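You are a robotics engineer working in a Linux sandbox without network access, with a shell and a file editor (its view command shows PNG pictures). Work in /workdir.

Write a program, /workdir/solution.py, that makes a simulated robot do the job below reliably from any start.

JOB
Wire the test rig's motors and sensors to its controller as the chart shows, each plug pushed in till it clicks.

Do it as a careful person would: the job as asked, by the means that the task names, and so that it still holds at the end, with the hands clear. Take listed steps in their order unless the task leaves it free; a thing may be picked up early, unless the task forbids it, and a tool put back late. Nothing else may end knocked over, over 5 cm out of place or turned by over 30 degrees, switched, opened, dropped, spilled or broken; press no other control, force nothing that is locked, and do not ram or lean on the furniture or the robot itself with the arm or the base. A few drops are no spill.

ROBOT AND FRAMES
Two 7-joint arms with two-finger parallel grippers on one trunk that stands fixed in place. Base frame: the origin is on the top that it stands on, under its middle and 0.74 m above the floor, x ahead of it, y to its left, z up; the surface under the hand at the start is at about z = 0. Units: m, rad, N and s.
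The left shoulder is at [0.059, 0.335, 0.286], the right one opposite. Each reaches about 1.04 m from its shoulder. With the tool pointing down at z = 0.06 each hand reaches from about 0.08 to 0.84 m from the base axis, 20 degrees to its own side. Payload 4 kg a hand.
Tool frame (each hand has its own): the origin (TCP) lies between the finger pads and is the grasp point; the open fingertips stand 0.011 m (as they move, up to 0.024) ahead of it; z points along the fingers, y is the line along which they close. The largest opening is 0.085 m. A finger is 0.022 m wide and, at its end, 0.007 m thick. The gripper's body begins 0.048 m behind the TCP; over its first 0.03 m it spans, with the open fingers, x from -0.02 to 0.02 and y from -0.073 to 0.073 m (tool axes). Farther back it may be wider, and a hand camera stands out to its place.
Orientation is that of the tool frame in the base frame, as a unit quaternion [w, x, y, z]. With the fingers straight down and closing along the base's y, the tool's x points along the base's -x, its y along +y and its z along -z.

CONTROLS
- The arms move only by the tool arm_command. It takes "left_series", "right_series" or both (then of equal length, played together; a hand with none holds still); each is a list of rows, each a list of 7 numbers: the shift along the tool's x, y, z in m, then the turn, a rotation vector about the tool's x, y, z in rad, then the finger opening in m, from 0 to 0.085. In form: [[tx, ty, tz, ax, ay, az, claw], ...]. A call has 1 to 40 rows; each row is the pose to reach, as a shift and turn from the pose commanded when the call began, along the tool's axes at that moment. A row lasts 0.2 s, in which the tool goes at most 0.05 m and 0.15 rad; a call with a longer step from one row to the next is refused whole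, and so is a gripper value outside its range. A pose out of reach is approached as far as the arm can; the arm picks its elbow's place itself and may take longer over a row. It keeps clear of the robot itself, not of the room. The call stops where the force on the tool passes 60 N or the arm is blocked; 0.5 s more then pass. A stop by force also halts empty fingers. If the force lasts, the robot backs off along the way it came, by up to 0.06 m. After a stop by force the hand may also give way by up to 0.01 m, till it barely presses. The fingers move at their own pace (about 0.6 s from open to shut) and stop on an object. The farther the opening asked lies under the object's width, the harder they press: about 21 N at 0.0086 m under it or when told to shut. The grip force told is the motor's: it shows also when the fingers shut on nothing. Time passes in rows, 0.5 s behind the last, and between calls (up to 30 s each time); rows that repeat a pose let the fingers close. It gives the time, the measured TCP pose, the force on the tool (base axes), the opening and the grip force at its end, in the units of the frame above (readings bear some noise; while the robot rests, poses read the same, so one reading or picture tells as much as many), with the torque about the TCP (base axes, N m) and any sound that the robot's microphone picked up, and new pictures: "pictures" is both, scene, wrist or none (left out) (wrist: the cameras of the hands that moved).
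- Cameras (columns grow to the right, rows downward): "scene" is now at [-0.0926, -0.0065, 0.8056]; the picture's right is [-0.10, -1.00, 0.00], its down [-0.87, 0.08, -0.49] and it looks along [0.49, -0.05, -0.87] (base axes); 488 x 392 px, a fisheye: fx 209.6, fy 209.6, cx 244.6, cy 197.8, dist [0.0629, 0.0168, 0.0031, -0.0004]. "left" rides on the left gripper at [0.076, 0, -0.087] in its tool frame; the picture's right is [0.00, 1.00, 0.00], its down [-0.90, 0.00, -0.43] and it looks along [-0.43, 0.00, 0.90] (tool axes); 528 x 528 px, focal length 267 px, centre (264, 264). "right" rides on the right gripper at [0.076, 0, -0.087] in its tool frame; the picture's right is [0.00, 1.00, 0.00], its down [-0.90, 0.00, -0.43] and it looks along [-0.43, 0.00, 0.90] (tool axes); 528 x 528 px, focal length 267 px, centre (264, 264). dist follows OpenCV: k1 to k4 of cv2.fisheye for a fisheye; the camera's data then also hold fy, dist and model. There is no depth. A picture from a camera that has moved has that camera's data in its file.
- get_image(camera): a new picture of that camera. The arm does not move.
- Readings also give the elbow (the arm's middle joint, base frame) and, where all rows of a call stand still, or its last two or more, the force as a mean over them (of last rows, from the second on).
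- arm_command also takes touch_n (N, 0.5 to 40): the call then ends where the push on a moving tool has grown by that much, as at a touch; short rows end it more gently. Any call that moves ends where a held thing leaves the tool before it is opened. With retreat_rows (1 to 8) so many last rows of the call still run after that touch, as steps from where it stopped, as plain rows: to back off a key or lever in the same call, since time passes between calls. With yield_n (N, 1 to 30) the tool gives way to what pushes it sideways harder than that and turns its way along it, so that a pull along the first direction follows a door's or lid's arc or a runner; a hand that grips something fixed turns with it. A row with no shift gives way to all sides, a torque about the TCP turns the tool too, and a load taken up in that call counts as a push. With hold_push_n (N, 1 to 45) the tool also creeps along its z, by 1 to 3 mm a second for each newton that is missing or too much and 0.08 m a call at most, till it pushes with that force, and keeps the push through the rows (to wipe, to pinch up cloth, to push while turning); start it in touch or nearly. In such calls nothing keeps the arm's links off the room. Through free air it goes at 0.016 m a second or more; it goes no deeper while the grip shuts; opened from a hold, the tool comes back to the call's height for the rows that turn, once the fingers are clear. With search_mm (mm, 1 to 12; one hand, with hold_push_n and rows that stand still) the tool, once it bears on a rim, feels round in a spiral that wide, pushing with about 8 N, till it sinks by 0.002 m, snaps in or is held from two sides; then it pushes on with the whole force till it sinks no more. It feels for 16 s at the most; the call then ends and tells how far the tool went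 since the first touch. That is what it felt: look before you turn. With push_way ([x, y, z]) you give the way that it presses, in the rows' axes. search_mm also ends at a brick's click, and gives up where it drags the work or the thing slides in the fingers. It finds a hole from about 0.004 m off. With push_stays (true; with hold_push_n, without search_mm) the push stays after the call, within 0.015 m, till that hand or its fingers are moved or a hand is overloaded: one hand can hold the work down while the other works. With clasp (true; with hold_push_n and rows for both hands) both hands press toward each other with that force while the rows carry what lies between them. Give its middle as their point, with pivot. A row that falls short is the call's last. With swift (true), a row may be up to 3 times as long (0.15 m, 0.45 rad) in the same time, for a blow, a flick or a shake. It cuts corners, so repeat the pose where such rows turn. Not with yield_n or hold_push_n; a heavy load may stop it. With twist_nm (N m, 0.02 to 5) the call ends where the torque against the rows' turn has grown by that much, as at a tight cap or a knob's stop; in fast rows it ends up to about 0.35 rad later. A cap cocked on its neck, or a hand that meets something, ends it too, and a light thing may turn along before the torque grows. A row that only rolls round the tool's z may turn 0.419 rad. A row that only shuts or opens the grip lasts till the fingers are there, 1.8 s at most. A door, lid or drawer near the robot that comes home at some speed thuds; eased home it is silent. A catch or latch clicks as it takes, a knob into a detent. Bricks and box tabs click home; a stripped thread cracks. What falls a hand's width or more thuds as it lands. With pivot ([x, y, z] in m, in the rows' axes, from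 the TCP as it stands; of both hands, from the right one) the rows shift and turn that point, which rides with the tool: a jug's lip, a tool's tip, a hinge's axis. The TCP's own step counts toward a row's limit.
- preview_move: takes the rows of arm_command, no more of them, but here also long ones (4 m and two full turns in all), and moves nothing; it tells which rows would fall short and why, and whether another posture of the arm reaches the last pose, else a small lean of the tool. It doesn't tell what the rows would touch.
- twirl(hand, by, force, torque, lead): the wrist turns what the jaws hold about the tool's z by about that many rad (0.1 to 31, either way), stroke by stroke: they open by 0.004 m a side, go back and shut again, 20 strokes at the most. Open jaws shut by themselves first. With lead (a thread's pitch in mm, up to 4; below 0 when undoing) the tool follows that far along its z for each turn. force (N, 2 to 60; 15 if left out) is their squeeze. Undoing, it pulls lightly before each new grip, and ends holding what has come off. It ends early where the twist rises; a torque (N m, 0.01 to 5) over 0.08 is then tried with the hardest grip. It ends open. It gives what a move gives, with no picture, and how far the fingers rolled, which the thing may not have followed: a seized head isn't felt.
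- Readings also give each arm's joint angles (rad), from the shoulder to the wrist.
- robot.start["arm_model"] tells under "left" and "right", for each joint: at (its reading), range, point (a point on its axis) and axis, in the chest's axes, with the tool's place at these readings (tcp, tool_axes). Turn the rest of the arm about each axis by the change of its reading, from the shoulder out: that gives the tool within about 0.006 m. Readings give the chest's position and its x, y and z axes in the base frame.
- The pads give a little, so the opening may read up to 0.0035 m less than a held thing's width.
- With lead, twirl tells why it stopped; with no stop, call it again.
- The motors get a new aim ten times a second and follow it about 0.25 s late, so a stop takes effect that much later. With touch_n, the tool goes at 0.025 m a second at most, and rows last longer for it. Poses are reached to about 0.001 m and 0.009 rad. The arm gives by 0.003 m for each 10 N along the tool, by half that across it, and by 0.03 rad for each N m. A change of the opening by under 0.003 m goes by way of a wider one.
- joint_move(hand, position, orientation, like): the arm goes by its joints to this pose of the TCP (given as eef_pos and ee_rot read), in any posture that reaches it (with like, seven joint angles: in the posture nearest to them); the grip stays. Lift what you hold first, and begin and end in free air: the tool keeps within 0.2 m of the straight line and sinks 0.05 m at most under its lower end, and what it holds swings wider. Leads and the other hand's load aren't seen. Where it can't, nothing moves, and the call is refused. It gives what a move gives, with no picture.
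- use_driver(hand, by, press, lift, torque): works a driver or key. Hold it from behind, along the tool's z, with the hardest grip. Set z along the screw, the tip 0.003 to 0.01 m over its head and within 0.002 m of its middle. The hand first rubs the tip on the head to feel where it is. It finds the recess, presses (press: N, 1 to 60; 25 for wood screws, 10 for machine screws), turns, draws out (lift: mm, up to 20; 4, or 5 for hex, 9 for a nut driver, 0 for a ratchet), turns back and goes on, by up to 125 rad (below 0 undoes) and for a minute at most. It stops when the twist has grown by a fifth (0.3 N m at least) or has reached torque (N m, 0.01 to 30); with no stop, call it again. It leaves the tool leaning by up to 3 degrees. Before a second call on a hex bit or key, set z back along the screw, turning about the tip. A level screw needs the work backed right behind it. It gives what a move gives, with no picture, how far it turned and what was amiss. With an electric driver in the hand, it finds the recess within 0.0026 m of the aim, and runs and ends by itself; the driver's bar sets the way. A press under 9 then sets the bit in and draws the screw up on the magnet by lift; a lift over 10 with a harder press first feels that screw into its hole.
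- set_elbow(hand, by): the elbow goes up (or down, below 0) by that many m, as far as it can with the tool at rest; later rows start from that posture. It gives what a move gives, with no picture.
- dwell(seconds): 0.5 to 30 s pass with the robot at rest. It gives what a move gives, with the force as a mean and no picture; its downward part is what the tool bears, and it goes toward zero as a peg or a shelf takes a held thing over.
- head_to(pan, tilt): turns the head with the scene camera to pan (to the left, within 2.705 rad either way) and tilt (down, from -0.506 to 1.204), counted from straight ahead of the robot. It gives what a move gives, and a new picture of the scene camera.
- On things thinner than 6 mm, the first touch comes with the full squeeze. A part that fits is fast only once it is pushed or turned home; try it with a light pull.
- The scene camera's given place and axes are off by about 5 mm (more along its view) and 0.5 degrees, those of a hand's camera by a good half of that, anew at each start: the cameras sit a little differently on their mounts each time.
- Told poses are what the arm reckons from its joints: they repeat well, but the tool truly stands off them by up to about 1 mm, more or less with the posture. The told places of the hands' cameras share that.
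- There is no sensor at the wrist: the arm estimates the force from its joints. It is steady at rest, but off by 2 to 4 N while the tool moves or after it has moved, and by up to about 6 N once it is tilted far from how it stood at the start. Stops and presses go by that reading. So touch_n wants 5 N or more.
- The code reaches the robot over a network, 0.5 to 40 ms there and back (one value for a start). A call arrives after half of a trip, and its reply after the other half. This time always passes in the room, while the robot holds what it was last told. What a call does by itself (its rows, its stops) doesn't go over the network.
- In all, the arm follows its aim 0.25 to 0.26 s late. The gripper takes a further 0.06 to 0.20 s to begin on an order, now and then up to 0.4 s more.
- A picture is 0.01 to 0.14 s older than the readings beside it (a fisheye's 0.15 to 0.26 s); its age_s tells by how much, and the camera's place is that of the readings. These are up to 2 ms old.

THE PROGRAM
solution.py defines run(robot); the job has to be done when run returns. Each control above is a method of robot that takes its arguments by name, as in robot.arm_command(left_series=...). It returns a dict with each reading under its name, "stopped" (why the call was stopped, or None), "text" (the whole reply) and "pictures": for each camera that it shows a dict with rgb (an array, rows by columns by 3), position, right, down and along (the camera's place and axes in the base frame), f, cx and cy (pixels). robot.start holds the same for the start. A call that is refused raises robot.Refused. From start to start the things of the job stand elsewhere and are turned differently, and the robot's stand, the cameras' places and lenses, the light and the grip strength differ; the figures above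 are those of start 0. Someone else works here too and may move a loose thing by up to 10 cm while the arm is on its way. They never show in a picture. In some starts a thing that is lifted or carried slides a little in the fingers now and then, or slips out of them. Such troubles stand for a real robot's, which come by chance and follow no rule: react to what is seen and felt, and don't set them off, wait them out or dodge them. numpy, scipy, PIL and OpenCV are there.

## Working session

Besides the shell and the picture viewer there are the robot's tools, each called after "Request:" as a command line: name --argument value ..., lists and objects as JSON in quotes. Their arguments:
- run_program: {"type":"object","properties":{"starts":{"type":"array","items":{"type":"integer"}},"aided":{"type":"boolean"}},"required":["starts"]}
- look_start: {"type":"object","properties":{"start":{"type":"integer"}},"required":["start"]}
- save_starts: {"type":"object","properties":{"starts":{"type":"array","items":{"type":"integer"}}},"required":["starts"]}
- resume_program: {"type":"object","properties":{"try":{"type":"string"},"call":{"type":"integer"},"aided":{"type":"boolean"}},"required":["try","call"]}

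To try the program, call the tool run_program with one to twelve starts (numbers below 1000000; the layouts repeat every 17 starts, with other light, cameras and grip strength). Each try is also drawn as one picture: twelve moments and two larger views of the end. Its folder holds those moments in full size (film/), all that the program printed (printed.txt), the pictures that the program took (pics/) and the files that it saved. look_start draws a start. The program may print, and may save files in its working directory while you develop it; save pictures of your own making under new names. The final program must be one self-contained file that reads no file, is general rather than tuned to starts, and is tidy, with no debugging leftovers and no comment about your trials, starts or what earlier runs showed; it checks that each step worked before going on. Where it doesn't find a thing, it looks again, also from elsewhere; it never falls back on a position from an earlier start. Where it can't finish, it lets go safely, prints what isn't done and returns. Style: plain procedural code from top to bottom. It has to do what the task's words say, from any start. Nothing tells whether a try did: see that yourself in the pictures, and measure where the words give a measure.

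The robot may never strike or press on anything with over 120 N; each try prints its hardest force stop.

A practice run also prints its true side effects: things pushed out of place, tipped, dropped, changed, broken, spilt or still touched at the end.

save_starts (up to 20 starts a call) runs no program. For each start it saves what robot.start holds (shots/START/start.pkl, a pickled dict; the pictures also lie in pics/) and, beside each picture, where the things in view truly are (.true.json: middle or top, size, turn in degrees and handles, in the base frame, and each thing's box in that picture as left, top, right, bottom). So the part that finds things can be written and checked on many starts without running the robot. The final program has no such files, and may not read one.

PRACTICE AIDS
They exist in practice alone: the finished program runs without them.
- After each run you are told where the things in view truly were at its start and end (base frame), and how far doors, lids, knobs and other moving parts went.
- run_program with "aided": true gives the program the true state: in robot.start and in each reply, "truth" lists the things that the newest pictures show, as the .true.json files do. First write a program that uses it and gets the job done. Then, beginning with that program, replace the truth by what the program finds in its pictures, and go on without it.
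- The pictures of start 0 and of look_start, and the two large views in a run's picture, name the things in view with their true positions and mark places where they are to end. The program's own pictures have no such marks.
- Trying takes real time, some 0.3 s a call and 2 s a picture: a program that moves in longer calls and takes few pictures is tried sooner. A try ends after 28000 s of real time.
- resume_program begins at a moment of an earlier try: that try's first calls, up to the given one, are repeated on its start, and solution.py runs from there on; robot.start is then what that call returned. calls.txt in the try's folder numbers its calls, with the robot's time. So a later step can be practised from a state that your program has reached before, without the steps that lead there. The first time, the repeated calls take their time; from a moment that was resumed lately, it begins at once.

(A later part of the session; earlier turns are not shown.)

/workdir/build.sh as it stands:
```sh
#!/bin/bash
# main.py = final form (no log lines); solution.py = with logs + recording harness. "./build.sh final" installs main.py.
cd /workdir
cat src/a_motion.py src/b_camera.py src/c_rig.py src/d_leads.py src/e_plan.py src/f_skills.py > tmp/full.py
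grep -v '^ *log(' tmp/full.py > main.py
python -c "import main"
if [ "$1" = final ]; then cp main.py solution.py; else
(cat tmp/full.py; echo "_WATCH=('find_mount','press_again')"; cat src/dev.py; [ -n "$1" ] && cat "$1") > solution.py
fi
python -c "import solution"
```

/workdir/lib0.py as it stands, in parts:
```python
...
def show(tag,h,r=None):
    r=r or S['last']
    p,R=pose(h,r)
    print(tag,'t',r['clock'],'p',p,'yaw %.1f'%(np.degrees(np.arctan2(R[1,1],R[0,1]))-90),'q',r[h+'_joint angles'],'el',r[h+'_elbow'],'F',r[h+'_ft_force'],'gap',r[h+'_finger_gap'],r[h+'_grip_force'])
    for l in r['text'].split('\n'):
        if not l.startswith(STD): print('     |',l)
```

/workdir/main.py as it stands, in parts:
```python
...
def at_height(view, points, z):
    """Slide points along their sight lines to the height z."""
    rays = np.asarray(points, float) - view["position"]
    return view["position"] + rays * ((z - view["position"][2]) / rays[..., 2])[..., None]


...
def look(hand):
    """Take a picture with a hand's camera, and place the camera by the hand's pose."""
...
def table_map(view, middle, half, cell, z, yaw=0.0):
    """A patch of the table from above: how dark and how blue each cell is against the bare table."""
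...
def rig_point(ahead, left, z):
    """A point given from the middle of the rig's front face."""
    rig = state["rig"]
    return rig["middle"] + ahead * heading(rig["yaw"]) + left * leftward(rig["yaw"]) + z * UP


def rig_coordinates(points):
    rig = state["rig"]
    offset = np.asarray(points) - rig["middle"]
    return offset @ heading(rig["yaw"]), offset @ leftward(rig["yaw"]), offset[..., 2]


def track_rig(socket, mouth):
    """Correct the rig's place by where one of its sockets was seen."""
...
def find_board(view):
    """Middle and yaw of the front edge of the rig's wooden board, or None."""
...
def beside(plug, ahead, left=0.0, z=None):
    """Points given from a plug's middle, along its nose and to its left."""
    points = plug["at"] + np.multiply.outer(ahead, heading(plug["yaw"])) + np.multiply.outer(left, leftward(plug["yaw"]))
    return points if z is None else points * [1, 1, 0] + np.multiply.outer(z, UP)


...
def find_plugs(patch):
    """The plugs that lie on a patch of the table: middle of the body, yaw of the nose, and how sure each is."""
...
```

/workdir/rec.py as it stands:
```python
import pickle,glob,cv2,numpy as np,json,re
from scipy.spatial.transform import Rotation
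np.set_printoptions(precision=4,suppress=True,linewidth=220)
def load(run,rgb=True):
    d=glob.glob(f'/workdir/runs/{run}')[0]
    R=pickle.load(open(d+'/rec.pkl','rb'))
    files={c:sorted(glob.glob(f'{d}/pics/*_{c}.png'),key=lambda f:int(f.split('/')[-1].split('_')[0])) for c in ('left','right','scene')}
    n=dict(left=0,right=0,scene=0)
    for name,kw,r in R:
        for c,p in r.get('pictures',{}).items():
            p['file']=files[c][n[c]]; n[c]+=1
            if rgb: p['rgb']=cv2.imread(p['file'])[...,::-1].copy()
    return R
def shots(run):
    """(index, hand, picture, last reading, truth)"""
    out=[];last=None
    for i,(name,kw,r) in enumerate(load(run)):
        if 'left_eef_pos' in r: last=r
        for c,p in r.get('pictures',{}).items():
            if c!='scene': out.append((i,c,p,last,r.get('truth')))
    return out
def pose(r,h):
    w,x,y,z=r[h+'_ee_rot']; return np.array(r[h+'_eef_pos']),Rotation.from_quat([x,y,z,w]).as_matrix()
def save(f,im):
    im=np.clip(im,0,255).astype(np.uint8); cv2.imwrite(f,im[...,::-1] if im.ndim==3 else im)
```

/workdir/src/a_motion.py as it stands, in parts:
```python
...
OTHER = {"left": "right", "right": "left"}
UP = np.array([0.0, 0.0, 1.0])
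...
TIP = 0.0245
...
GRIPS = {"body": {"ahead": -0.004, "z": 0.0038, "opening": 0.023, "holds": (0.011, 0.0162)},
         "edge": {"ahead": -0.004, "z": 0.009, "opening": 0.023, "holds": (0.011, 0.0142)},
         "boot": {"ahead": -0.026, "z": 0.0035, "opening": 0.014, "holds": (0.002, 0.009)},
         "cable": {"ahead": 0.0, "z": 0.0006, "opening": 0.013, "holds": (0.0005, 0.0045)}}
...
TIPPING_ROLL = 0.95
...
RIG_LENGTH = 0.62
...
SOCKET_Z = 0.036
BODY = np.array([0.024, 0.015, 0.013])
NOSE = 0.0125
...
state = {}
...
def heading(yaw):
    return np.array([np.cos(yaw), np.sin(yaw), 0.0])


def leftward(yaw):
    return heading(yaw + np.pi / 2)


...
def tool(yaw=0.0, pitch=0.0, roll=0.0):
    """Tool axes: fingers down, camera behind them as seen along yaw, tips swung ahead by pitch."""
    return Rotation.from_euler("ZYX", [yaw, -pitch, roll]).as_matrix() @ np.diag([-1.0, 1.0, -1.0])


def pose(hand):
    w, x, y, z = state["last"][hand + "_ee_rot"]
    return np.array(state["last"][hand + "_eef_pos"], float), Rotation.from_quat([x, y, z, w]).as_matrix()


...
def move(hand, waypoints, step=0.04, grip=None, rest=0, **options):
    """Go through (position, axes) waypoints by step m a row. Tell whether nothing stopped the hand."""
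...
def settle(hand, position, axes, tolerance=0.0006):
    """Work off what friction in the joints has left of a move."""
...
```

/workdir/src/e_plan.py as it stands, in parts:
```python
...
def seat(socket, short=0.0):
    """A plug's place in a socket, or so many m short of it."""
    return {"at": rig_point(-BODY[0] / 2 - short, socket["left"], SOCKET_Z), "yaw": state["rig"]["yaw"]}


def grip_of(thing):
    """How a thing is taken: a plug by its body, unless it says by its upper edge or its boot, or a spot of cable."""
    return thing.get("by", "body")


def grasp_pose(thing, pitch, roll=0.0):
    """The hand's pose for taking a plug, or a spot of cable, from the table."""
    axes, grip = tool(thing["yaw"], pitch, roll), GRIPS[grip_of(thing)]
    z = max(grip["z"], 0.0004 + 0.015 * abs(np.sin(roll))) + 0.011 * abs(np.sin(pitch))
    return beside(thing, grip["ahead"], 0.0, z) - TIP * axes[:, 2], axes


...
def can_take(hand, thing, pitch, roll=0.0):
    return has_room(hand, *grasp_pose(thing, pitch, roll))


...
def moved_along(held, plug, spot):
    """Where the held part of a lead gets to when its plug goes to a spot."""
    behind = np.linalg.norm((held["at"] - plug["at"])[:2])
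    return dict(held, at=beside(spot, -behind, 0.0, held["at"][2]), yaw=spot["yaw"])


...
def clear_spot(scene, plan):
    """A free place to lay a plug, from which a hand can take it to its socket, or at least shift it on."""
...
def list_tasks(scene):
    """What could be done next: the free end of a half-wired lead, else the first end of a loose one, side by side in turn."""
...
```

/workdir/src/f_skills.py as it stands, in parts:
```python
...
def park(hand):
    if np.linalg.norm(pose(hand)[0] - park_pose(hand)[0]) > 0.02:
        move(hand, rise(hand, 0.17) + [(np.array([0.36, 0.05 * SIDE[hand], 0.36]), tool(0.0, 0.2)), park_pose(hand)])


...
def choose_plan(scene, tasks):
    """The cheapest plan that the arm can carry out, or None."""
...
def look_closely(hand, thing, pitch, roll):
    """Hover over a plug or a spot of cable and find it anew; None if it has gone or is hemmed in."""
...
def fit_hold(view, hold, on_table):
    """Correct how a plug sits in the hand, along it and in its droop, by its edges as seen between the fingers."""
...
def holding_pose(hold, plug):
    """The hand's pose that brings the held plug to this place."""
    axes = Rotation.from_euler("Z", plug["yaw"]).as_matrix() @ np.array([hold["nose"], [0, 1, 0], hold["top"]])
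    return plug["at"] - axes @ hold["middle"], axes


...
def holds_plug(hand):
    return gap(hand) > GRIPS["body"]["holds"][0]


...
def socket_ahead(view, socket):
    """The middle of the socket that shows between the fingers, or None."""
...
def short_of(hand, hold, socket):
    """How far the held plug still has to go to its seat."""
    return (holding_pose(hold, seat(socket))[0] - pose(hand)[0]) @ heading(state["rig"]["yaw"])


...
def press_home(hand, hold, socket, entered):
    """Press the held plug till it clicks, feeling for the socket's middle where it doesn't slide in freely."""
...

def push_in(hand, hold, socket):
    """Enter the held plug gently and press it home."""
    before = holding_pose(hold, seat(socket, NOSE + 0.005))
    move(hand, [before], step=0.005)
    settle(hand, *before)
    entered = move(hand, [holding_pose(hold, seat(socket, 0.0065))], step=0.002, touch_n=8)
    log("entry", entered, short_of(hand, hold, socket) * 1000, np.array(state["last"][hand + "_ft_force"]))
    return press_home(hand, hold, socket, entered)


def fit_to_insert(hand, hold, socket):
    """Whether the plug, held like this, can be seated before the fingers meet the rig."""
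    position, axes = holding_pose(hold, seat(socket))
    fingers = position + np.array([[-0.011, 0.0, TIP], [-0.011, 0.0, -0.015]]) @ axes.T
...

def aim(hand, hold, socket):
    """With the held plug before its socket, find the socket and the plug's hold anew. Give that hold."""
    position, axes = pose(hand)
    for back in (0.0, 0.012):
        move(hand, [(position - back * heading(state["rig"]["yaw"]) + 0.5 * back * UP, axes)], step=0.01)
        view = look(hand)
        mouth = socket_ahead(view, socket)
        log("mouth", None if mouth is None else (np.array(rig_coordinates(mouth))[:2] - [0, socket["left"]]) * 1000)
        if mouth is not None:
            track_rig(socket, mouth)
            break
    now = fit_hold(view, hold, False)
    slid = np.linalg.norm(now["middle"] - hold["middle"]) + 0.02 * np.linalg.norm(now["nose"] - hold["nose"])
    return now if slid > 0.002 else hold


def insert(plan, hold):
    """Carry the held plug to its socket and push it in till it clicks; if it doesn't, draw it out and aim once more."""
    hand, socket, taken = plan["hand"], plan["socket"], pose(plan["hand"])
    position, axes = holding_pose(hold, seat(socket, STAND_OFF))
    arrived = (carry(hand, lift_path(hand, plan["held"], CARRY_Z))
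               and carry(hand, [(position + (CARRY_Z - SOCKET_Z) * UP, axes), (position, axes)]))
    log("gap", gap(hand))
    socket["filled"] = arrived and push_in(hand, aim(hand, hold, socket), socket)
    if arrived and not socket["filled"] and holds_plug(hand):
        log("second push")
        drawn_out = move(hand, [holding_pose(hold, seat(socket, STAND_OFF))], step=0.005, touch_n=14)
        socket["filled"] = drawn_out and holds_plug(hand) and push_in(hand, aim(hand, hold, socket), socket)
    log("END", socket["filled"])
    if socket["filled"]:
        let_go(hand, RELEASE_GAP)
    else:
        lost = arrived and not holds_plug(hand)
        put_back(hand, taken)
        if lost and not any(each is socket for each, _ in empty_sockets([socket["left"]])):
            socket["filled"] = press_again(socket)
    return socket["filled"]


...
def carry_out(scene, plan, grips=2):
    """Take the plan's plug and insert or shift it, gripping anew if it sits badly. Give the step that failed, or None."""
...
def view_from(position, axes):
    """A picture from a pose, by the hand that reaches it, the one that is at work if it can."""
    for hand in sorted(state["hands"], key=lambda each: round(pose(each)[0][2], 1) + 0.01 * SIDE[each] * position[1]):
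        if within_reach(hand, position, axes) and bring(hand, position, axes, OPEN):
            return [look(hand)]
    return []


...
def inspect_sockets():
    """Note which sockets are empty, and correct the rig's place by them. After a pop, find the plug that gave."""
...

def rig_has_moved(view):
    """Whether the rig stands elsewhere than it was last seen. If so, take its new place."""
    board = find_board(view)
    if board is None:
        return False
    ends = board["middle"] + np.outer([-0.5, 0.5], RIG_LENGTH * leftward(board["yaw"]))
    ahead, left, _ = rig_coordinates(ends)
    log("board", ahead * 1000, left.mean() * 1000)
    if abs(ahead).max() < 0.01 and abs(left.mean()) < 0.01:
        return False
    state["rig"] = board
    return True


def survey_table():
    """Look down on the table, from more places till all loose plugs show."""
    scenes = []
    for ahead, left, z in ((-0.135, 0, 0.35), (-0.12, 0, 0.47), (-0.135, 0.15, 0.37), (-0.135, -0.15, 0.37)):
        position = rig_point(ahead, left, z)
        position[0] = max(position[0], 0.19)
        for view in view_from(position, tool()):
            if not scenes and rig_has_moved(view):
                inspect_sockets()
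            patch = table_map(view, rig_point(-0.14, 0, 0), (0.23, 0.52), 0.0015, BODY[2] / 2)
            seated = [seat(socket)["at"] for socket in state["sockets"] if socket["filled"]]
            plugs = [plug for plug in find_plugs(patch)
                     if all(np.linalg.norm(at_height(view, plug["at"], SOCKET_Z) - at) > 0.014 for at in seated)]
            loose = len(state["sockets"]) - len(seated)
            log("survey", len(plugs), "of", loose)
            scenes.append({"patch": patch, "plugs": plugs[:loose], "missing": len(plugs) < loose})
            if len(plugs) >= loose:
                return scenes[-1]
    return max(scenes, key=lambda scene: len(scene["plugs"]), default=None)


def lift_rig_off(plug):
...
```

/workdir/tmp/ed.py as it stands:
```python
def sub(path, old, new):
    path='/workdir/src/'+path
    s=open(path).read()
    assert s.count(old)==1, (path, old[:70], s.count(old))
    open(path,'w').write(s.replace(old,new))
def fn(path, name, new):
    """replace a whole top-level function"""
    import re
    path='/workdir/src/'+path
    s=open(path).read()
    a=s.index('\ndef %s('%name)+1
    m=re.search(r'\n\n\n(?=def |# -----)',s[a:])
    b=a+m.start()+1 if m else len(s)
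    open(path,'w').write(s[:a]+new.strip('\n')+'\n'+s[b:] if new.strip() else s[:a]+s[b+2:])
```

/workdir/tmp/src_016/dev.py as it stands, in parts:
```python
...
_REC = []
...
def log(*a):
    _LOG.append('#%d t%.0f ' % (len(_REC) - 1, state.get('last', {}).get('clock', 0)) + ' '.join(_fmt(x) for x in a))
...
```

```bash
cd /workdir && cat > tmp/e10.py <<'E'
from ed import *
fn('f_skills.py','push_in','''
def push_in(hand, hold, socket):
    """Aim the held plug at its socket, enter it gently and press it home."""
    hold = aim(hand, hold, socket)
    if hold is None:
        return False
    before = holding_pose(hold, seat(socket, NOSE + 0.005))
    move(hand, [before], step=0.005)
    settle(hand, *before)
    entered = move(hand, [holding_pose(hold, seat(socket, 0.0065))], step=0.002, touch_n=8)
    log("entry", entered, short_of(hand, hold, socket) * 1000, np.array(state["last"][hand + "_ft_force"]))
    return press_home(hand, hold, socket, entered)
''')
fn('f_skills.py','aim','''
def aim(hand, hold, socket):
    """With the held plug before its socket, find both anew. Give the plug's hold, or None if no empty socket shows."""
    position, axes = pose(hand)
    for back in (0.0, 0.012):
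        move(hand, [(position - back * heading(state["rig"]["yaw"]) + 0.5 * back * UP, axes)], step=0.01)
        view = look(hand)
        mouth = socket_ahead(view, socket)
        log("mouth", None if mouth is None else (np.array(rig_coordinates(mouth))[:2] - [0, socket["left"]]) * 1000)
        if mouth is not None:
            track_rig(socket, mouth)
            now = fit_hold(view, hold, False)
            slid = np.linalg.norm(now["middle"] - hold["middle"]) + 0.02 * np.linalg.norm(now["nose"] - hold["nose"])
            return now if slid > 0.002 else hold
    return None
''')
sub('f_skills.py','''arrived and push_in(hand, aim(hand, hold, socket), socket)''','''arrived and push_in(hand, hold, socket)''')
sub('f_skills.py','''holds_plug(hand) and push_in(hand, aim(hand, hold, socket), socket)''','''holds_plug(hand) and push_in(hand, hold, socket)''')
fn('f_skills.py','rig_has_moved','''
def check_rig(view):
    """If the rig stands elsewhere than it was last seen, take its new place. Tell whether it shows."""
    board = find_board(view)
    if board is None:
        return False
    ends = board["middle"] + np.outer([-0.5, 0.5], RIG_LENGTH * leftward(board["yaw"]))
    ahead, left, _ = rig_coordinates(ends)
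    log("board", ahead * 1000, left.mean() * 1000)
    if abs(ahead).max() > 0.01 or abs(left.mean()) > 0.01:
        state["rig"] = board
        inspect_sockets()
    return True
''')
fn('f_skills.py','survey_table','''
def survey_table():
    """Look down on the table, from more places till the rig and all loose plugs show."""
    scenes, rig_shows = [], False
    for ahead, left, z in ((-0.135, 0, 0.35), (-0.12, 0, 0.47), (-0.135, 0.15, 0.37), (-0.135, -0.15, 0.37)):
        position = rig_point(ahead, left, z)
        position[0] = max(position[0], 0.19)
        for view in view_from(position, tool()):
            if not rig_shows and check_rig(view):
                scenes, rig_shows = [], True
            patch = table_map(view, rig_point(-0.14, 0, 0), (0.23, 0.52), 0.0015, BODY[2] / 2)
            seated = [seat(socket)["at"] for socket in state["sockets"] if socket["filled"]]
            plugs = [plug for plug in find_plugs(patch)
                     if all(np.linalg.norm(at_height(view, plug["at"], SOCKET_Z) - at) > 0.014 for at in seated)]
            loose = len(state["sockets"]) - len(seated)
            log("survey", len(plugs), "of", loose)
            scenes.append({"patch": patch, "plugs": plugs[:loose], "missing": len(plugs) < loose})
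            if rig_shows and len(plugs) >= loose:
                return scenes[-1]
    return max(scenes, key=lambda scene: len(scene["plugs"]), default=None)
''')
E
cd tmp && python e10.py && cd .. && cat > tmp/exp3.py <<'E'

GRIPS["edge"]["holds"] = (0.011, 0.0162)
def _top(at):
    t = [x for x in _REC[-1][2].get("truth") or [] if x["name"] == "lead plug"]
    t = min(t, key=lambda x: np.linalg.norm(np.array(x["centre"]) - at))
    return t["foot_top_z"][1], t["tilt"], t["centre"]
def wire():
    way = 1
    for step in range(12):
        scene = survey_table()
        tasks = list_tasks(scene)
        plan = choose_plan(scene, tasks)
        if step == 4 or (step > 4 and plan["anchor"] is None):
            plan["socket"]["known"] = plan["known"]
            log("PLAN", plan["action"], plan["hand"], plan["held"], "socket", plan["socket"]["left"])
            carry_out(scene, plan); continue
        (plan["anchor"] or plan["socket"])["known"] = plan["known"]
        if step in (1, 2, 3):
            k = int(np.argmin([np.linalg.norm(p["at"] - last) for p in scene["plugs"]]))
            t = [t for t in tasks if t["plug"] is scene["plugs"][k]]
            plan = choose_plan(scene, t) or plan
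        hand = plan["hand"]
        held = look_closely(hand, plan["plug"], 0.0, 0.0) if can_take(hand, plan["plug"], 0.0) else None
        last = plan["plug"]["at"]
        if held is None:
            log("RES skip"); continue
        top = _top(held["at"])
        if top[0] > 0.0145:
            way = -way if step % 4 < 2 else way
        trial = dict(plan, action="shift", held=dict(held, by="edge"), pitch=0.0, roll=0.0, tipping=way * TIPPING_ROLL)
        trial["spot"] = clear_spot(scene, trial)[1]
        log("RES before", step, top, "way", way, trial["spot"])
        if trial["spot"] is None:
            way = -way; continue
        log("RES ->", carry_out(scene, trial), _top(trial["spot"]["at"]))
        last = trial["spot"]["at"]
E
./build.sh tmp/exp3.py
```

```text
(no output)
```

Request:
run_program --starts '[33,26]' --aided true

```text
start 33: the program ran to its end; ended at 271 s after 142 calls; force stops 0; side effects: none; picture: runs/017_start33/film.png
truly, at the start (base frame, m): black lead middle [0.177, 0.103, 0.003]; lead plug middle [0.197, 0.324, 0.007], turned -5.0 degrees; lead plug middle [0.157, -0.117, 0.007], turned 175.0 degrees; black lead middle [0.226, 0.033, 0.003]; lead plug middle [0.214, 0.254, 0.007], turned 3.0 degrees; lead plug middle [0.236, -0.189, 0.007], turned -177.0 degrees; black lead middle [0.298, -0.067, 0.003]; lead plug middle [0.27, 0.153, 0.007], turned 7.0 degrees; lead plug middle [0.327, -0.286, 0.007], turned -172.0 degrees; black lead middle [0.308, 0.074, 0.004]; lead plug middle [0.292, 0.294, 0.007], turned 3.0 degrees; lead plug middle [0.352, -0.143, 0.007], turned -159.0 degrees; black lead middle [0.333, 0.009, 0.003]; lead plug middle [0.336, 0.23, 0.007], turned -1.0 degrees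; lead plug middle [0.33, -0.212, 0.007], turned -179.0 degrees; test rig middle [0.448, -0.022, 0.043], turned -87.0 degrees
truly, at the end (base frame, m): black lead middle [0.177, 0.103, 0.003]; lead plug middle [0.197, 0.324, 0.007], turned -5.0 degrees; lead plug middle [0.157, -0.117, 0.007], turned 175.0 degrees; black lead middle [0.226, 0.033, 0.003]; lead plug middle [0.214, 0.254, 0.007], turned 3.0 degrees; lead plug middle [0.236, -0.189, 0.007], turned -177.0 degrees; black lead middle [0.298, -0.067, 0.003]; lead plug middle [0.27, 0.153, 0.007], turned 7.0 degrees; lead plug middle [0.327, -0.286, 0.007], turned -172.0 degrees; black lead middle [0.292, 0.029, 0.011]; lead plug middle [0.369, 0.16, 0.036], turned -87.0 degrees; lead plug middle [0.361, -0.163, 0.007], turned -160.0 degrees; black lead middle [0.321, -0.053, 0.004]; lead plug middle [0.336, 0.167, 0.007], turned -5.0 degrees; lead plug middle [0.297, -0.274, 0.007], turned 170.0 degrees
Not done: the lead for row 1 of the chart is not plugged in at both ends.
Not done: the lead for row 2 of the chart is not plugged in at both ends.
Not done: the lead for row 3 of the chart is not plugged in at both ends.
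Not done: the lead for row 4 of the chart is not plugged in at both ends.
Not done: the lead for row 5 of the chart is not plugged in at both ends.

start 26: the program ran to its end; ended at 382 s after 204 calls; force stops 0; side effects: none; picture: runs/017_start26/film.png
truly, at the start (base frame, m): black lead middle [0.178, -0.079, 0.003]; lead plug middle [0.181, 0.143, 0.007], turned -1.0 degrees; lead plug middle [0.175, -0.3, 0.007], turned 179.0 degrees; black lead middle [0.245, 0.08, 0.003]; lead plug middle [0.246, 0.301, 0.007], turned 0.0 degrees; lead plug middle [0.243, -0.142, 0.007], turned 180.0 degrees; black lead middle [0.358, -0.076, 0.003]; lead plug middle [0.362, 0.145, 0.007], turned -1.0 degrees; lead plug middle [0.354, -0.298, 0.007], turned 179.0 degrees; black lead middle [0.293, -0.069, 0.003]; lead plug middle [0.293, 0.152, 0.007], turned 0.0 degrees; lead plug middle [0.293, -0.291, 0.007], turned 180.0 degrees; black lead middle [0.318, 0.073, 0.003]; lead plug middle [0.31, 0.294, 0.007], turned 2.0 degrees; lead plug middle [0.326, -0.149, 0.007], turned -178.0 degrees; test rig middle [0.459, 0.004, 0.043], turned -89.0 degrees
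truly, at the end (base frame, m): black lead middle [0.178, -0.079, 0.003]; lead plug middle [0.181, 0.143, 0.007], turned -1.0 degrees; lead plug middle [0.175, -0.3, 0.007], turned 179.0 degrees; black lead middle [0.244, 0.08, 0.003]; lead plug middle [0.247, 0.298, 0.007], turned 5.0 degrees; lead plug middle [0.194, -0.132, 0.007], turned 166.0 degrees; black lead middle [0.245, -0.125, 0.011]; lead plug middle [0.215, 0.067, 0.007], turned -4.0 degrees; lead plug middle [0.394, -0.198, 0.036], turned -89.0 degrees; black lead middle [0.293, -0.069, 0.003]; lead plug middle [0.293, 0.152, 0.007], turned 0.0 degrees; lead plug middle [0.293, -0.291, 0.007], turned 180.0 degrees; black lead middle [0.318, 0.073, 0.003]; lead plug middle [0.31, 0.294, 0.007], turned 2.0 degrees; lead plug middle [0.326, -0.149, 0.007], turned -178.0 degrees
Not done: the lead for row 1 of the chart is not plugged in at both ends.
Not done: the lead for row 2 of the chart is not plugged in at both ends.
Not done: the lead for row 3 of the chart is not plugged in at both ends.
Not done: the lead for row 4 of the chart is not plugged in at both ends.
Not done: the lead for row 5 of the chart is not plugged in at both ends.
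```

```bash
cd /workdir && for s in 33 26; do grep 'RES\|gap\|stopped\|END\|REFUS\|close look None' runs/017_start$s/log.txt | cut -c1-170; echo; done
```

```text
#31 t70 RES before 0 [0.0130, 90, [0.3300, -0.2120, 0.0070]] way 1 {at:[ 0.2854 -0.2708  0.0065] yaw:-1.7742}
#36 t76 gap 0.0148 tips 0.0088
#43 t88 RES -> None [0.0130, 90, [0.2880, -0.2730, 0.0070]]
#50 t103 RES before 1 [0.0130, 90, [0.2880, -0.2730, 0.0070]] way 1 {at:[ 0.259  -0.2414  0.0065] yaw:-1.9773}
#55 t109 gap 0.0152 tips 0.0088
#62 t122 RES -> None [0.0130, 90, [0.2620, -0.2440, 0.0070]]
#69 t138 RES before 2 [0.0130, 90, [0.2620, -0.2440, 0.0070]] way 1 {at:[ 0.2935 -0.2726  0.0065] yaw:-1.7444}
#74 t144 gap 0.0152 tips 0.0092
#81 t157 RES -> None [0.0130, 90, [0.2970, -0.2740, 0.0070]]
#82 arm_command stopped=None | left hand out of reach, approached as far as the arm can: row 2 (row 2: the arm would meet the other arm; short by 0.022 m and 0.0 rad)
#88 t175 RES before 3 [0.0130, 90, [0.2970, -0.2740, 0.0070]] way 1 {at:[ 0.2671 -0.2408  0.0065] yaw:-1.9499}
#90 t176 RES -> edge [0.0130, 90, [0.2970, -0.2740, 0.0070]]
#100 t201 gap 0.0148 tips 0.0048
#104 t212 gap 0.0152
#112 arm_command stopped=None | heard: snap
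#112 t219 END True
#120 t232 RES skip
#123 t235 RES skip
#126 t239 RES skip
#129 t244 RES skip
#132 t249 RES skip
#135 t253 RES skip
#138 t258 RES skip

#29 t66 RES skip
#33 t69 RES skip
#37 t74 RES skip
#41 t81 RES skip
#52 t103 gap 0.0160 tips 0.0045
#56 t114 gap 0.0160
#63 arm_command stopped=stopped in row 3 (left hand): it sank and bears again, or is held from two sides; the commanded pose is now the measured one | the left tool went 
#65 arm_command stopped=stopped in row 3 (left hand): it sank and bears again, or is held from two sides; the commanded pose is now the measured one | the left tool went 
#65 t142 END True
#75 t161 RES before 5 [0.0130, 90, [0.3640, 0.1490, 0.0070]] way 1 {at:[0.2151 0.1047 0.0065] yaw:2.2721}
#80 t167 gap 0.0151 tips 0.0094
#82 arm_command stopped=None | right hand out of reach, approached as far as the arm can: row 4 (row 4: joint 5, 6 at its end (1 is at the shoulder); short by 0.004 m and
#84 arm_command stopped=None | right hand out of reach, approached as far as the arm can: row 1 (row 1: joint 5, 6 at its end (1 is at the shoulder); short by 0.004 m and
#86 arm_command stopped=None | right hand out of reach, approached as far as the arm can: row 2 (row 2: joint 5, 6 at its end (1 is at the shoulder); short by 0.006 m and
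#87 arm_command stopped=None | right hand out of reach, approached as far as the arm can: row 2 (row 2: joint 5, 6 at its end (1 is at the shoulder); short by 0.022 m and
#87 t180 RES -> None [0.0140, 89, [0.2180, 0.1180, 0.0070]]
#88 arm_command stopped=None | right hand out of reach, approached as far as the arm can: row 1 (row 1: joint 5, 6 at its end (1 is at the shoulder); short by 0.027 m and
#93 t194 RES before 6 [0.0140, 89, [0.2180, 0.1180, 0.0070]] way 1 {at:[0.2196 0.0714 0.0065] yaw:1.7125}
#98 t200 gap 0.0151 tips 0.0090
#105 t212 RES -> None [0.0130, 89, [0.2160, 0.0780, 0.0070]]
#111 t224 RES before 7 [0.0130, 89, [0.2160, 0.0780, 0.0070]] way 1 {at:[0.2022 0.0312 0.0065] yaw:1.6480}
#118 t231 gap 0.0151 tips 0.0090
#125 t243 RES -> None [0.0140, 88, [0.1980, 0.0320, 0.0070]]
#130 t255 RES before 8 [0.0140, 88, [0.1980, 0.0320, 0.0070]] way 1 {at:[ 0.1239 -0.0003  0.0065] yaw:2.0942}
#135 t260 gap 0.0148 tips 0.0091
#142 t273 RES -> None [0.0130, 90, [0.1200, -0.0040, 0.0070]]
#148 t286 RES before 9 [0.0130, 90, [0.1200, -0.0040, 0.0070]] way 1 {at:[0.2121 0.0687 0.0065] yaw:1.5700}
#156 t293 gap 0.0151 tips 0.0089
#163 t308 RES -> None [0.0130, 90, [0.2070, 0.0700, 0.0070]]
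#169 t320 RES before 10 [0.0130, 90, [0.2070, 0.0700, 0.0070]] way 1 {at:[0.207  0.0234 0.0065] yaw:1.5702}
#176 t328 gap 0.0151 tips 0.0087
#183 t340 RES -> None [0.0140, 88, [0.2040, 0.0250, 0.0070]]
#188 t353 RES before 11 [0.0140, 88, [0.2040, 0.0250, 0.0070]] way 1 {at:[0.2205 0.0675 0.0065] yaw:1.4947}
#193 t358 gap 0.0148 tips 0.0089
#200 t370 RES -> None [0.0130, 90, [0.2150, 0.0670, 0.0070]]
```

```bash
cd /workdir && cat > tmp/trk.py <<'E'
import sys; sys.path.insert(0,'/workdir')
from rec import *
R=load(sys.argv[1],False); h=sys.argv[2]
for rng in sys.argv[3:]:
    a,b=map(int,rng.split('-')); print()
    for i in range(a,b+1):
        n,kw,r=R[i]
        if h+'_eef_pos' not in r: continue
        p,A=pose(r,h); tip=p+0.0245*A[:,2]
        t=[x for x in r.get('truth') or [] if x['name']=='lead plug']
        t=min(t,key=lambda x:np.linalg.norm(np.array(x['centre'])-tip)) if t else {}
        print(i,tip,'roll %.2f'%np.arcsin(A[2,1]),r[h+'_finger_gap'],r[h+'_ft_force'],bool(r['stopped']),t.get('centre'),t.get('foot_top_z'),t.get('tilt'))
E
python tmp/trk.py 017_start33 left 36-43 55-62; python tmp/trk.py 017_start26 right 98-105 118-125
```

```text
36 [ 0.3298 -0.2058  0.0088] roll 0.00 0.0148 [-0.2, 0.4, 0.2] False [0.329, -0.212, 0.007] [0.0, 0.013] 90
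37 [ 0.2862 -0.2676  0.0435] roll 0.95 0.0148 [1.6, 3.3, -0.5] False [0.285, -0.274, 0.041] [0.031, 0.051] 89
38 [ 0.2856 -0.2662  0.0129] roll 0.95 0.0148 [0.4, 0.9, -0.7] False [0.285, -0.273, 0.011] [0.001, 0.021] 90
39 [ 0.2857 -0.2667  0.0139] roll 0.95 0.0186 [0.7, 0.8, 1.8] False [0.288, -0.273, 0.007] [0.0, 0.013] 90
40 [ 0.2687 -0.2631  0.0159] roll 0.94 0.0194 [0.3, 0.0, -0.6] False [0.288, -0.273, 0.007] [0.0, 0.013] 90
41 [ 0.2688 -0.2631  0.0157] roll 0.94 0.0194 [0.1, 0.1, -0.6] False [0.288, -0.273, 0.007] [0.0, 0.013] 90
42 [ 0.2685 -0.2625  0.0356] roll 0.94 0.0194 [0.4, 1.5, -1.4] False [0.288, -0.273, 0.007] [0.0, 0.013] 90
43 [ 0.2681 -0.2626  0.1052] roll 0.94 0.0194 [-0.2, 1.5, -1.5] False [0.288, -0.273, 0.007] [0.0, 0.013] 90

55 [ 0.29   -0.2681  0.0088] roll -0.00 0.0152 [0.2, 0.3, 0.8] False [0.288, -0.273, 0.007] [0.0, 0.013] 90
56 [ 0.2605 -0.2383  0.0437] roll 0.95 0.0152 [-0.6, 1.6, -0.4] False [0.259, -0.243, 0.041] [0.031, 0.051] 90
57 [ 0.2611 -0.2376  0.0138] roll 0.95 0.0152 [-0.2, 0.5, 0.2] False [0.259, -0.242, 0.011] [0.001, 0.021] 90
58 [ 0.2611 -0.2375  0.0147] roll 0.95 0.0186 [0.0, -0.2, 2.2] False [0.262, -0.244, 0.007] [0.0, 0.013] 90
59 [ 0.2435 -0.2297  0.016 ] roll 0.95 0.0194 [1.4, 0.6, -1.5] False [0.262, -0.244, 0.007] [0.0, 0.013] 90
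60 [ 0.2443 -0.2303  0.0161] roll 0.95 0.0194 [1.3, 0.5, -1.5] False [0.262, -0.244, 0.007] [0.0, 0.013] 90
61 [ 0.2442 -0.2296  0.0367] roll 0.95 0.0194 [-0.6, 1.9, -0.4] False [0.262, -0.244, 0.007] [0.0, 0.013] 90
62 [ 0.2437 -0.2304  0.1051] roll 0.95 0.0194 [0.1, 1.9, -0.3] False [0.262, -0.244, 0.007] [0.0, 0.013] 90

98 [0.2203 0.1151 0.009 ] roll 0.00 0.0151 [1.6, 0.8, -0.3] False [0.218, 0.118, 0.007] [0.0, 0.014] 89
99 [0.2196 0.0677 0.0437] roll 0.95 0.0151 [0.8, 1.1, 0.2] False [0.217, 0.071, 0.042] [0.032, 0.052] 90
100 [0.2202 0.0676 0.0138] roll 0.95 0.0151 [1.2, 0.9, 0.9] False [0.217, 0.071, 0.012] [0.002, 0.022] 90
101 [0.2204 0.0676 0.0147] roll 0.95 0.0185 [0.7, 0.9, 2.4] False [0.214, 0.073, 0.007] [0.0, 0.013] 89
102 [0.2384 0.0698 0.0162] roll 0.95 0.0188 [1.1, -0.5, 2.0] False [0.216, 0.078, 0.007] [0.0, 0.013] 89
103 [0.2385 0.0698 0.0162] roll 0.95 0.0188 [0.4, -0.5, 1.8] False [0.216, 0.078, 0.007] [0.0, 0.013] 89
104 [0.2384 0.0695 0.0363] roll 0.95 0.0188 [2.2, 0.0, -1.0] False [0.216, 0.078, 0.007] [0.0, 0.013] 89
105 [0.2376 0.069  0.1063] roll 0.95 0.0188 [0.1, 0.9, -1.2] False [0.216, 0.078, 0.007] [0.0, 0.013] 89

118 [0.2166 0.074  0.009 ] roll -0.00 0.0151 [0.6, 0.1, 0.6] False [0.216, 0.078, 0.007] [0.0, 0.013] 90
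119 [0.2033 0.0274 0.0439] roll 0.95 0.0148 [1.4, 0.5, -0.4] False [0.2, 0.031, 0.042] [0.032, 0.052] 90
120 [0.2023 0.0267 0.0134] roll 0.94 0.0148 [2.3, 0.1, 0.7] False [0.199, 0.031, 0.012] [0.002, 0.022] 90
121 [0.2021 0.0266 0.0132] roll 0.94 0.0188 [1.6, -0.6, -0.7] False [0.198, 0.031, 0.007] [0.0, 0.014] 89
122 [0.2198 0.0284 0.0159] roll 0.96 0.0188 [0.7, -0.3, 0.4] False [0.198, 0.032, 0.007] [0.0, 0.014] 88
123 [0.2201 0.0282 0.0159] roll 0.95 0.0188 [0.4, 0.0, -0.4] False [0.198, 0.032, 0.007] [0.0, 0.014] 88
124 [0.2198 0.0281 0.0361] roll 0.95 0.0188 [1.1, 0.3, -0.2] False [0.198, 0.032, 0.007] [0.0, 0.014] 88
125 [0.2207 0.0287 0.1065] roll 0.95 0.0188 [2.0, -1.0, 0.8] False [0.198, 0.032, 0.007] [0.0, 0.014] 88
```

```bash
cd /workdir && cat > tmp/exp3.py <<'E'

def laying_pose(plan, spot):
    if "tipping" not in plan:
        return grasp_pose(moved_along(plan["held"], plan["plug"], spot), plan["pitch"], plan["roll"])
    axes = tool(spot["yaw"], 0.0, plan["tipping"])
    by = grip_of(plan["held"])
    return beside(spot, GRIPS[by]["ahead"], 0.0, 0.0135 if by == "edge" else 0.012) - TIP * axes[:, 2], axes
def _top(at):
    t = [x for x in _REC[-1][2].get("truth") or [] if x["name"] == "lead plug"]
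    t = min(t, key=lambda x: np.linalg.norm(np.array(x["centre"]) - at))
    return t["foot_top_z"][1], t["tilt"], t["centre"]
def wire():
    way, n, last = 1, 0, None
    for step in range(17):
        scene = survey_table()
        tasks = list_tasks(scene)
        plan = choose_plan(scene, tasks)
        (plan["anchor"] or plan["socket"])["known"] = plan["known"]
        if step >= 5 and plan["anchor"] is None:
            log("PLAN", plan["action"], plan["hand"], plan["held"], "socket", plan["socket"]["left"])
            carry_out(scene, plan); continue
        if step < 5:
            k = int(np.argmin([np.linalg.norm(p["at"] - (np.array([0.24, 0.15, 0]) if last is None else last)) for p in scene["plugs"]]))
            plan = choose_plan(scene, [t for t in tasks if t["plug"] is scene["plugs"][k]]) or plan
        last = plan["plug"]["at"]
        top = _top(last)
        side = top[0] > 0.0145
        if side:
            n += 1
        w = (way if n % 4 == 3 else -way) if side else way
        by = "edge" if side and n % 2 == 0 else "boot"
        for hand in (plan["hand"], OTHER[plan["hand"]]):
            trial = dict(plan, hand=hand, action="shift", held=dict(plan["plug"], by=by), pitch=0.0, roll=-0.22 * w * (by == "boot"), tipping=w * TIPPING_ROLL)
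            trial["spot"] = clear_spot(scene, trial)[1] if can_take(hand, trial["held"], 0.0, trial["roll"]) else None
            if trial["spot"] is not None: break
        else:
            log("RES skip"); way = -way
            plan = choose_plan(scene, [dict(t, certain=False) for t in tasks if t["plug"] is plan["plug"]])
            if plan: carry_out(scene, plan); last = plan["plug"]["at"]
            continue
        park(OTHER[hand])
        log("RES before", step, top, by, "way", w, hand)
        log("RES ->", carry_out(scene, trial), _top(trial["spot"]["at"]))
        last = trial["spot"]["at"]
        if side: way = -way if n % 2 == 0 else way
E
./build.sh tmp/exp3.py
```

```text
(no output)
```

Request:
run_program --starts '[34,26]' --aided true

```text
start 34: the program ran to its end; ended at 589 s after 288 calls; force stops 0; side effects: none; picture: runs/018_start34/film.png
truly, at the start (base frame, m): black lead middle [0.16, -0.123, 0.003]; lead plug middle [0.088, 0.084, 0.007], turned 16.0 degrees; lead plug middle [0.186, -0.334, 0.007], turned 171.0 degrees; black lead middle [0.15, 0.028, 0.004]; lead plug middle [0.184, 0.243, 0.007], turned 2.0 degrees; lead plug middle [0.102, -0.185, 0.007], turned 178.0 degrees; black lead middle [0.217, 0.031, 0.003]; lead plug middle [0.22, 0.253, 0.007], turned -1.0 degrees; lead plug middle [0.216, -0.19, 0.007], turned -180.0 degrees; black lead middle [0.242, -0.035, 0.003]; lead plug middle [0.244, 0.187, 0.007], turned -1.0 degrees; lead plug middle [0.24, -0.256, 0.007], turned 179.0 degrees; black lead middle [0.286, -0.038, 0.003]; lead plug middle [0.281, 0.184, 0.007], turned 1.0 degrees; lead plug middle [0.291, -0.259, 0.007], turned -179.0 degrees; wiring chart middle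 [0.582, -0.005, 0.133], turned -88.0 degrees
truly, at the end (base frame, m): black lead middle [0.152, -0.127, 0.003]; lead plug middle [0.088, 0.084, 0.007], turned 17.0 degrees; lead plug middle [0.186, -0.344, 0.007], turned -179.0 degrees; black lead middle [0.149, 0.028, 0.004]; lead plug middle [0.185, 0.244, 0.007], turned 3.0 degrees; lead plug middle [0.089, -0.184, 0.007], turned 168.0 degrees; black lead middle [0.205, 0.031, 0.003]; lead plug middle [0.22, 0.251, 0.007], turned -1.0 degrees; lead plug middle [0.209, -0.189, 0.007], turned -168.0 degrees; black lead middle [0.179, 0.032, 0.005]; lead plug middle [0.137, 0.25, 0.007], turned 15.0 degrees; lead plug middle [0.228, -0.183, 0.007], turned -158.0 degrees; black lead middle [0.185, -0.162, 0.011]; lead plug middle [0.265, -0.061, 0.007], turned -77.0 degrees; lead plug middle [0.324, -0.227, 0.036], turned -92.0 degrees
Not done: the lead for row 1 of the chart is not plugged in at both ends.
Not done: the lead for row 2 of the chart is not plugged in at both ends.
Not done: the lead for row 3 of the chart is not plugged in at both ends.
Not done: the lead for row 4 of the chart is not plugged in at both ends.
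Not done: the lead for row 5 of the chart is not plugged in at both ends.

start 26: the program ran to its end; ended at 583 s after 294 calls; force stops 0; side effects: none; picture: runs/018_start26/film.png
truly, at the start (base frame, m): black lead middle [0.178, -0.079, 0.003]; lead plug middle [0.181, 0.143, 0.007], turned -1.0 degrees; lead plug middle [0.175, -0.3, 0.007], turned 179.0 degrees; black lead middle [0.245, 0.08, 0.003]; lead plug middle [0.246, 0.301, 0.007], turned 0.0 degrees; lead plug middle [0.243, -0.142, 0.007], turned 180.0 degrees; black lead middle [0.358, -0.076, 0.003]; lead plug middle [0.362, 0.145, 0.007], turned -1.0 degrees; lead plug middle [0.354, -0.298, 0.007], turned 179.0 degrees; black lead middle [0.293, -0.069, 0.003]; lead plug middle [0.293, 0.152, 0.007], turned 0.0 degrees; lead plug middle [0.293, -0.291, 0.007], turned 180.0 degrees; black lead middle [0.318, 0.073, 0.003]; lead plug middle [0.31, 0.294, 0.007], turned 2.0 degrees; lead plug middle [0.326, -0.149, 0.007], turned -178.0 degrees; test rig middle [0.459, 0.004, 0.043], turned -89.0 degrees
truly, at the end (base frame, m): black lead middle [0.161, -0.08, 0.003]; lead plug middle [0.18, 0.14, 0.007], turned -7.0 degrees; lead plug middle [0.174, -0.3, 0.007], turned -170.0 degrees; black lead middle [0.195, 0.059, 0.003]; lead plug middle [0.244, 0.275, 0.007], turned -11.0 degrees; lead plug middle [0.168, -0.159, 0.007], turned -177.0 degrees; black lead middle [0.229, -0.13, 0.011]; lead plug middle [0.251, 0.019, 0.008], turned -54.0 degrees; lead plug middle [0.391, -0.198, 0.036], turned -89.0 degrees; black lead middle [0.193, -0.004, 0.006]; lead plug middle [0.194, 0.216, 0.007], turned 177.0 degrees; lead plug middle [0.244, -0.214,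 0.007], turned 27.0 degrees; black lead middle [0.318, 0.073, 0.003]; lead plug middle [0.31, 0.294, 0.007], turned 2.0 degrees; lead plug middle [0.326, -0.149, 0.007], turned -178.0 degrees
Not done: the lead for row 1 of the chart is not plugged in at both ends.
Not done: the lead for row 2 of the chart is not plugged in at both ends.
Not done: the lead for row 3 of the chart is not plugged in at both ends.
Not done: the lead for row 4 of the chart is not plugged in at both ends.
Not done: the lead for row 5 of the chart is not plugged in at both ends.
```

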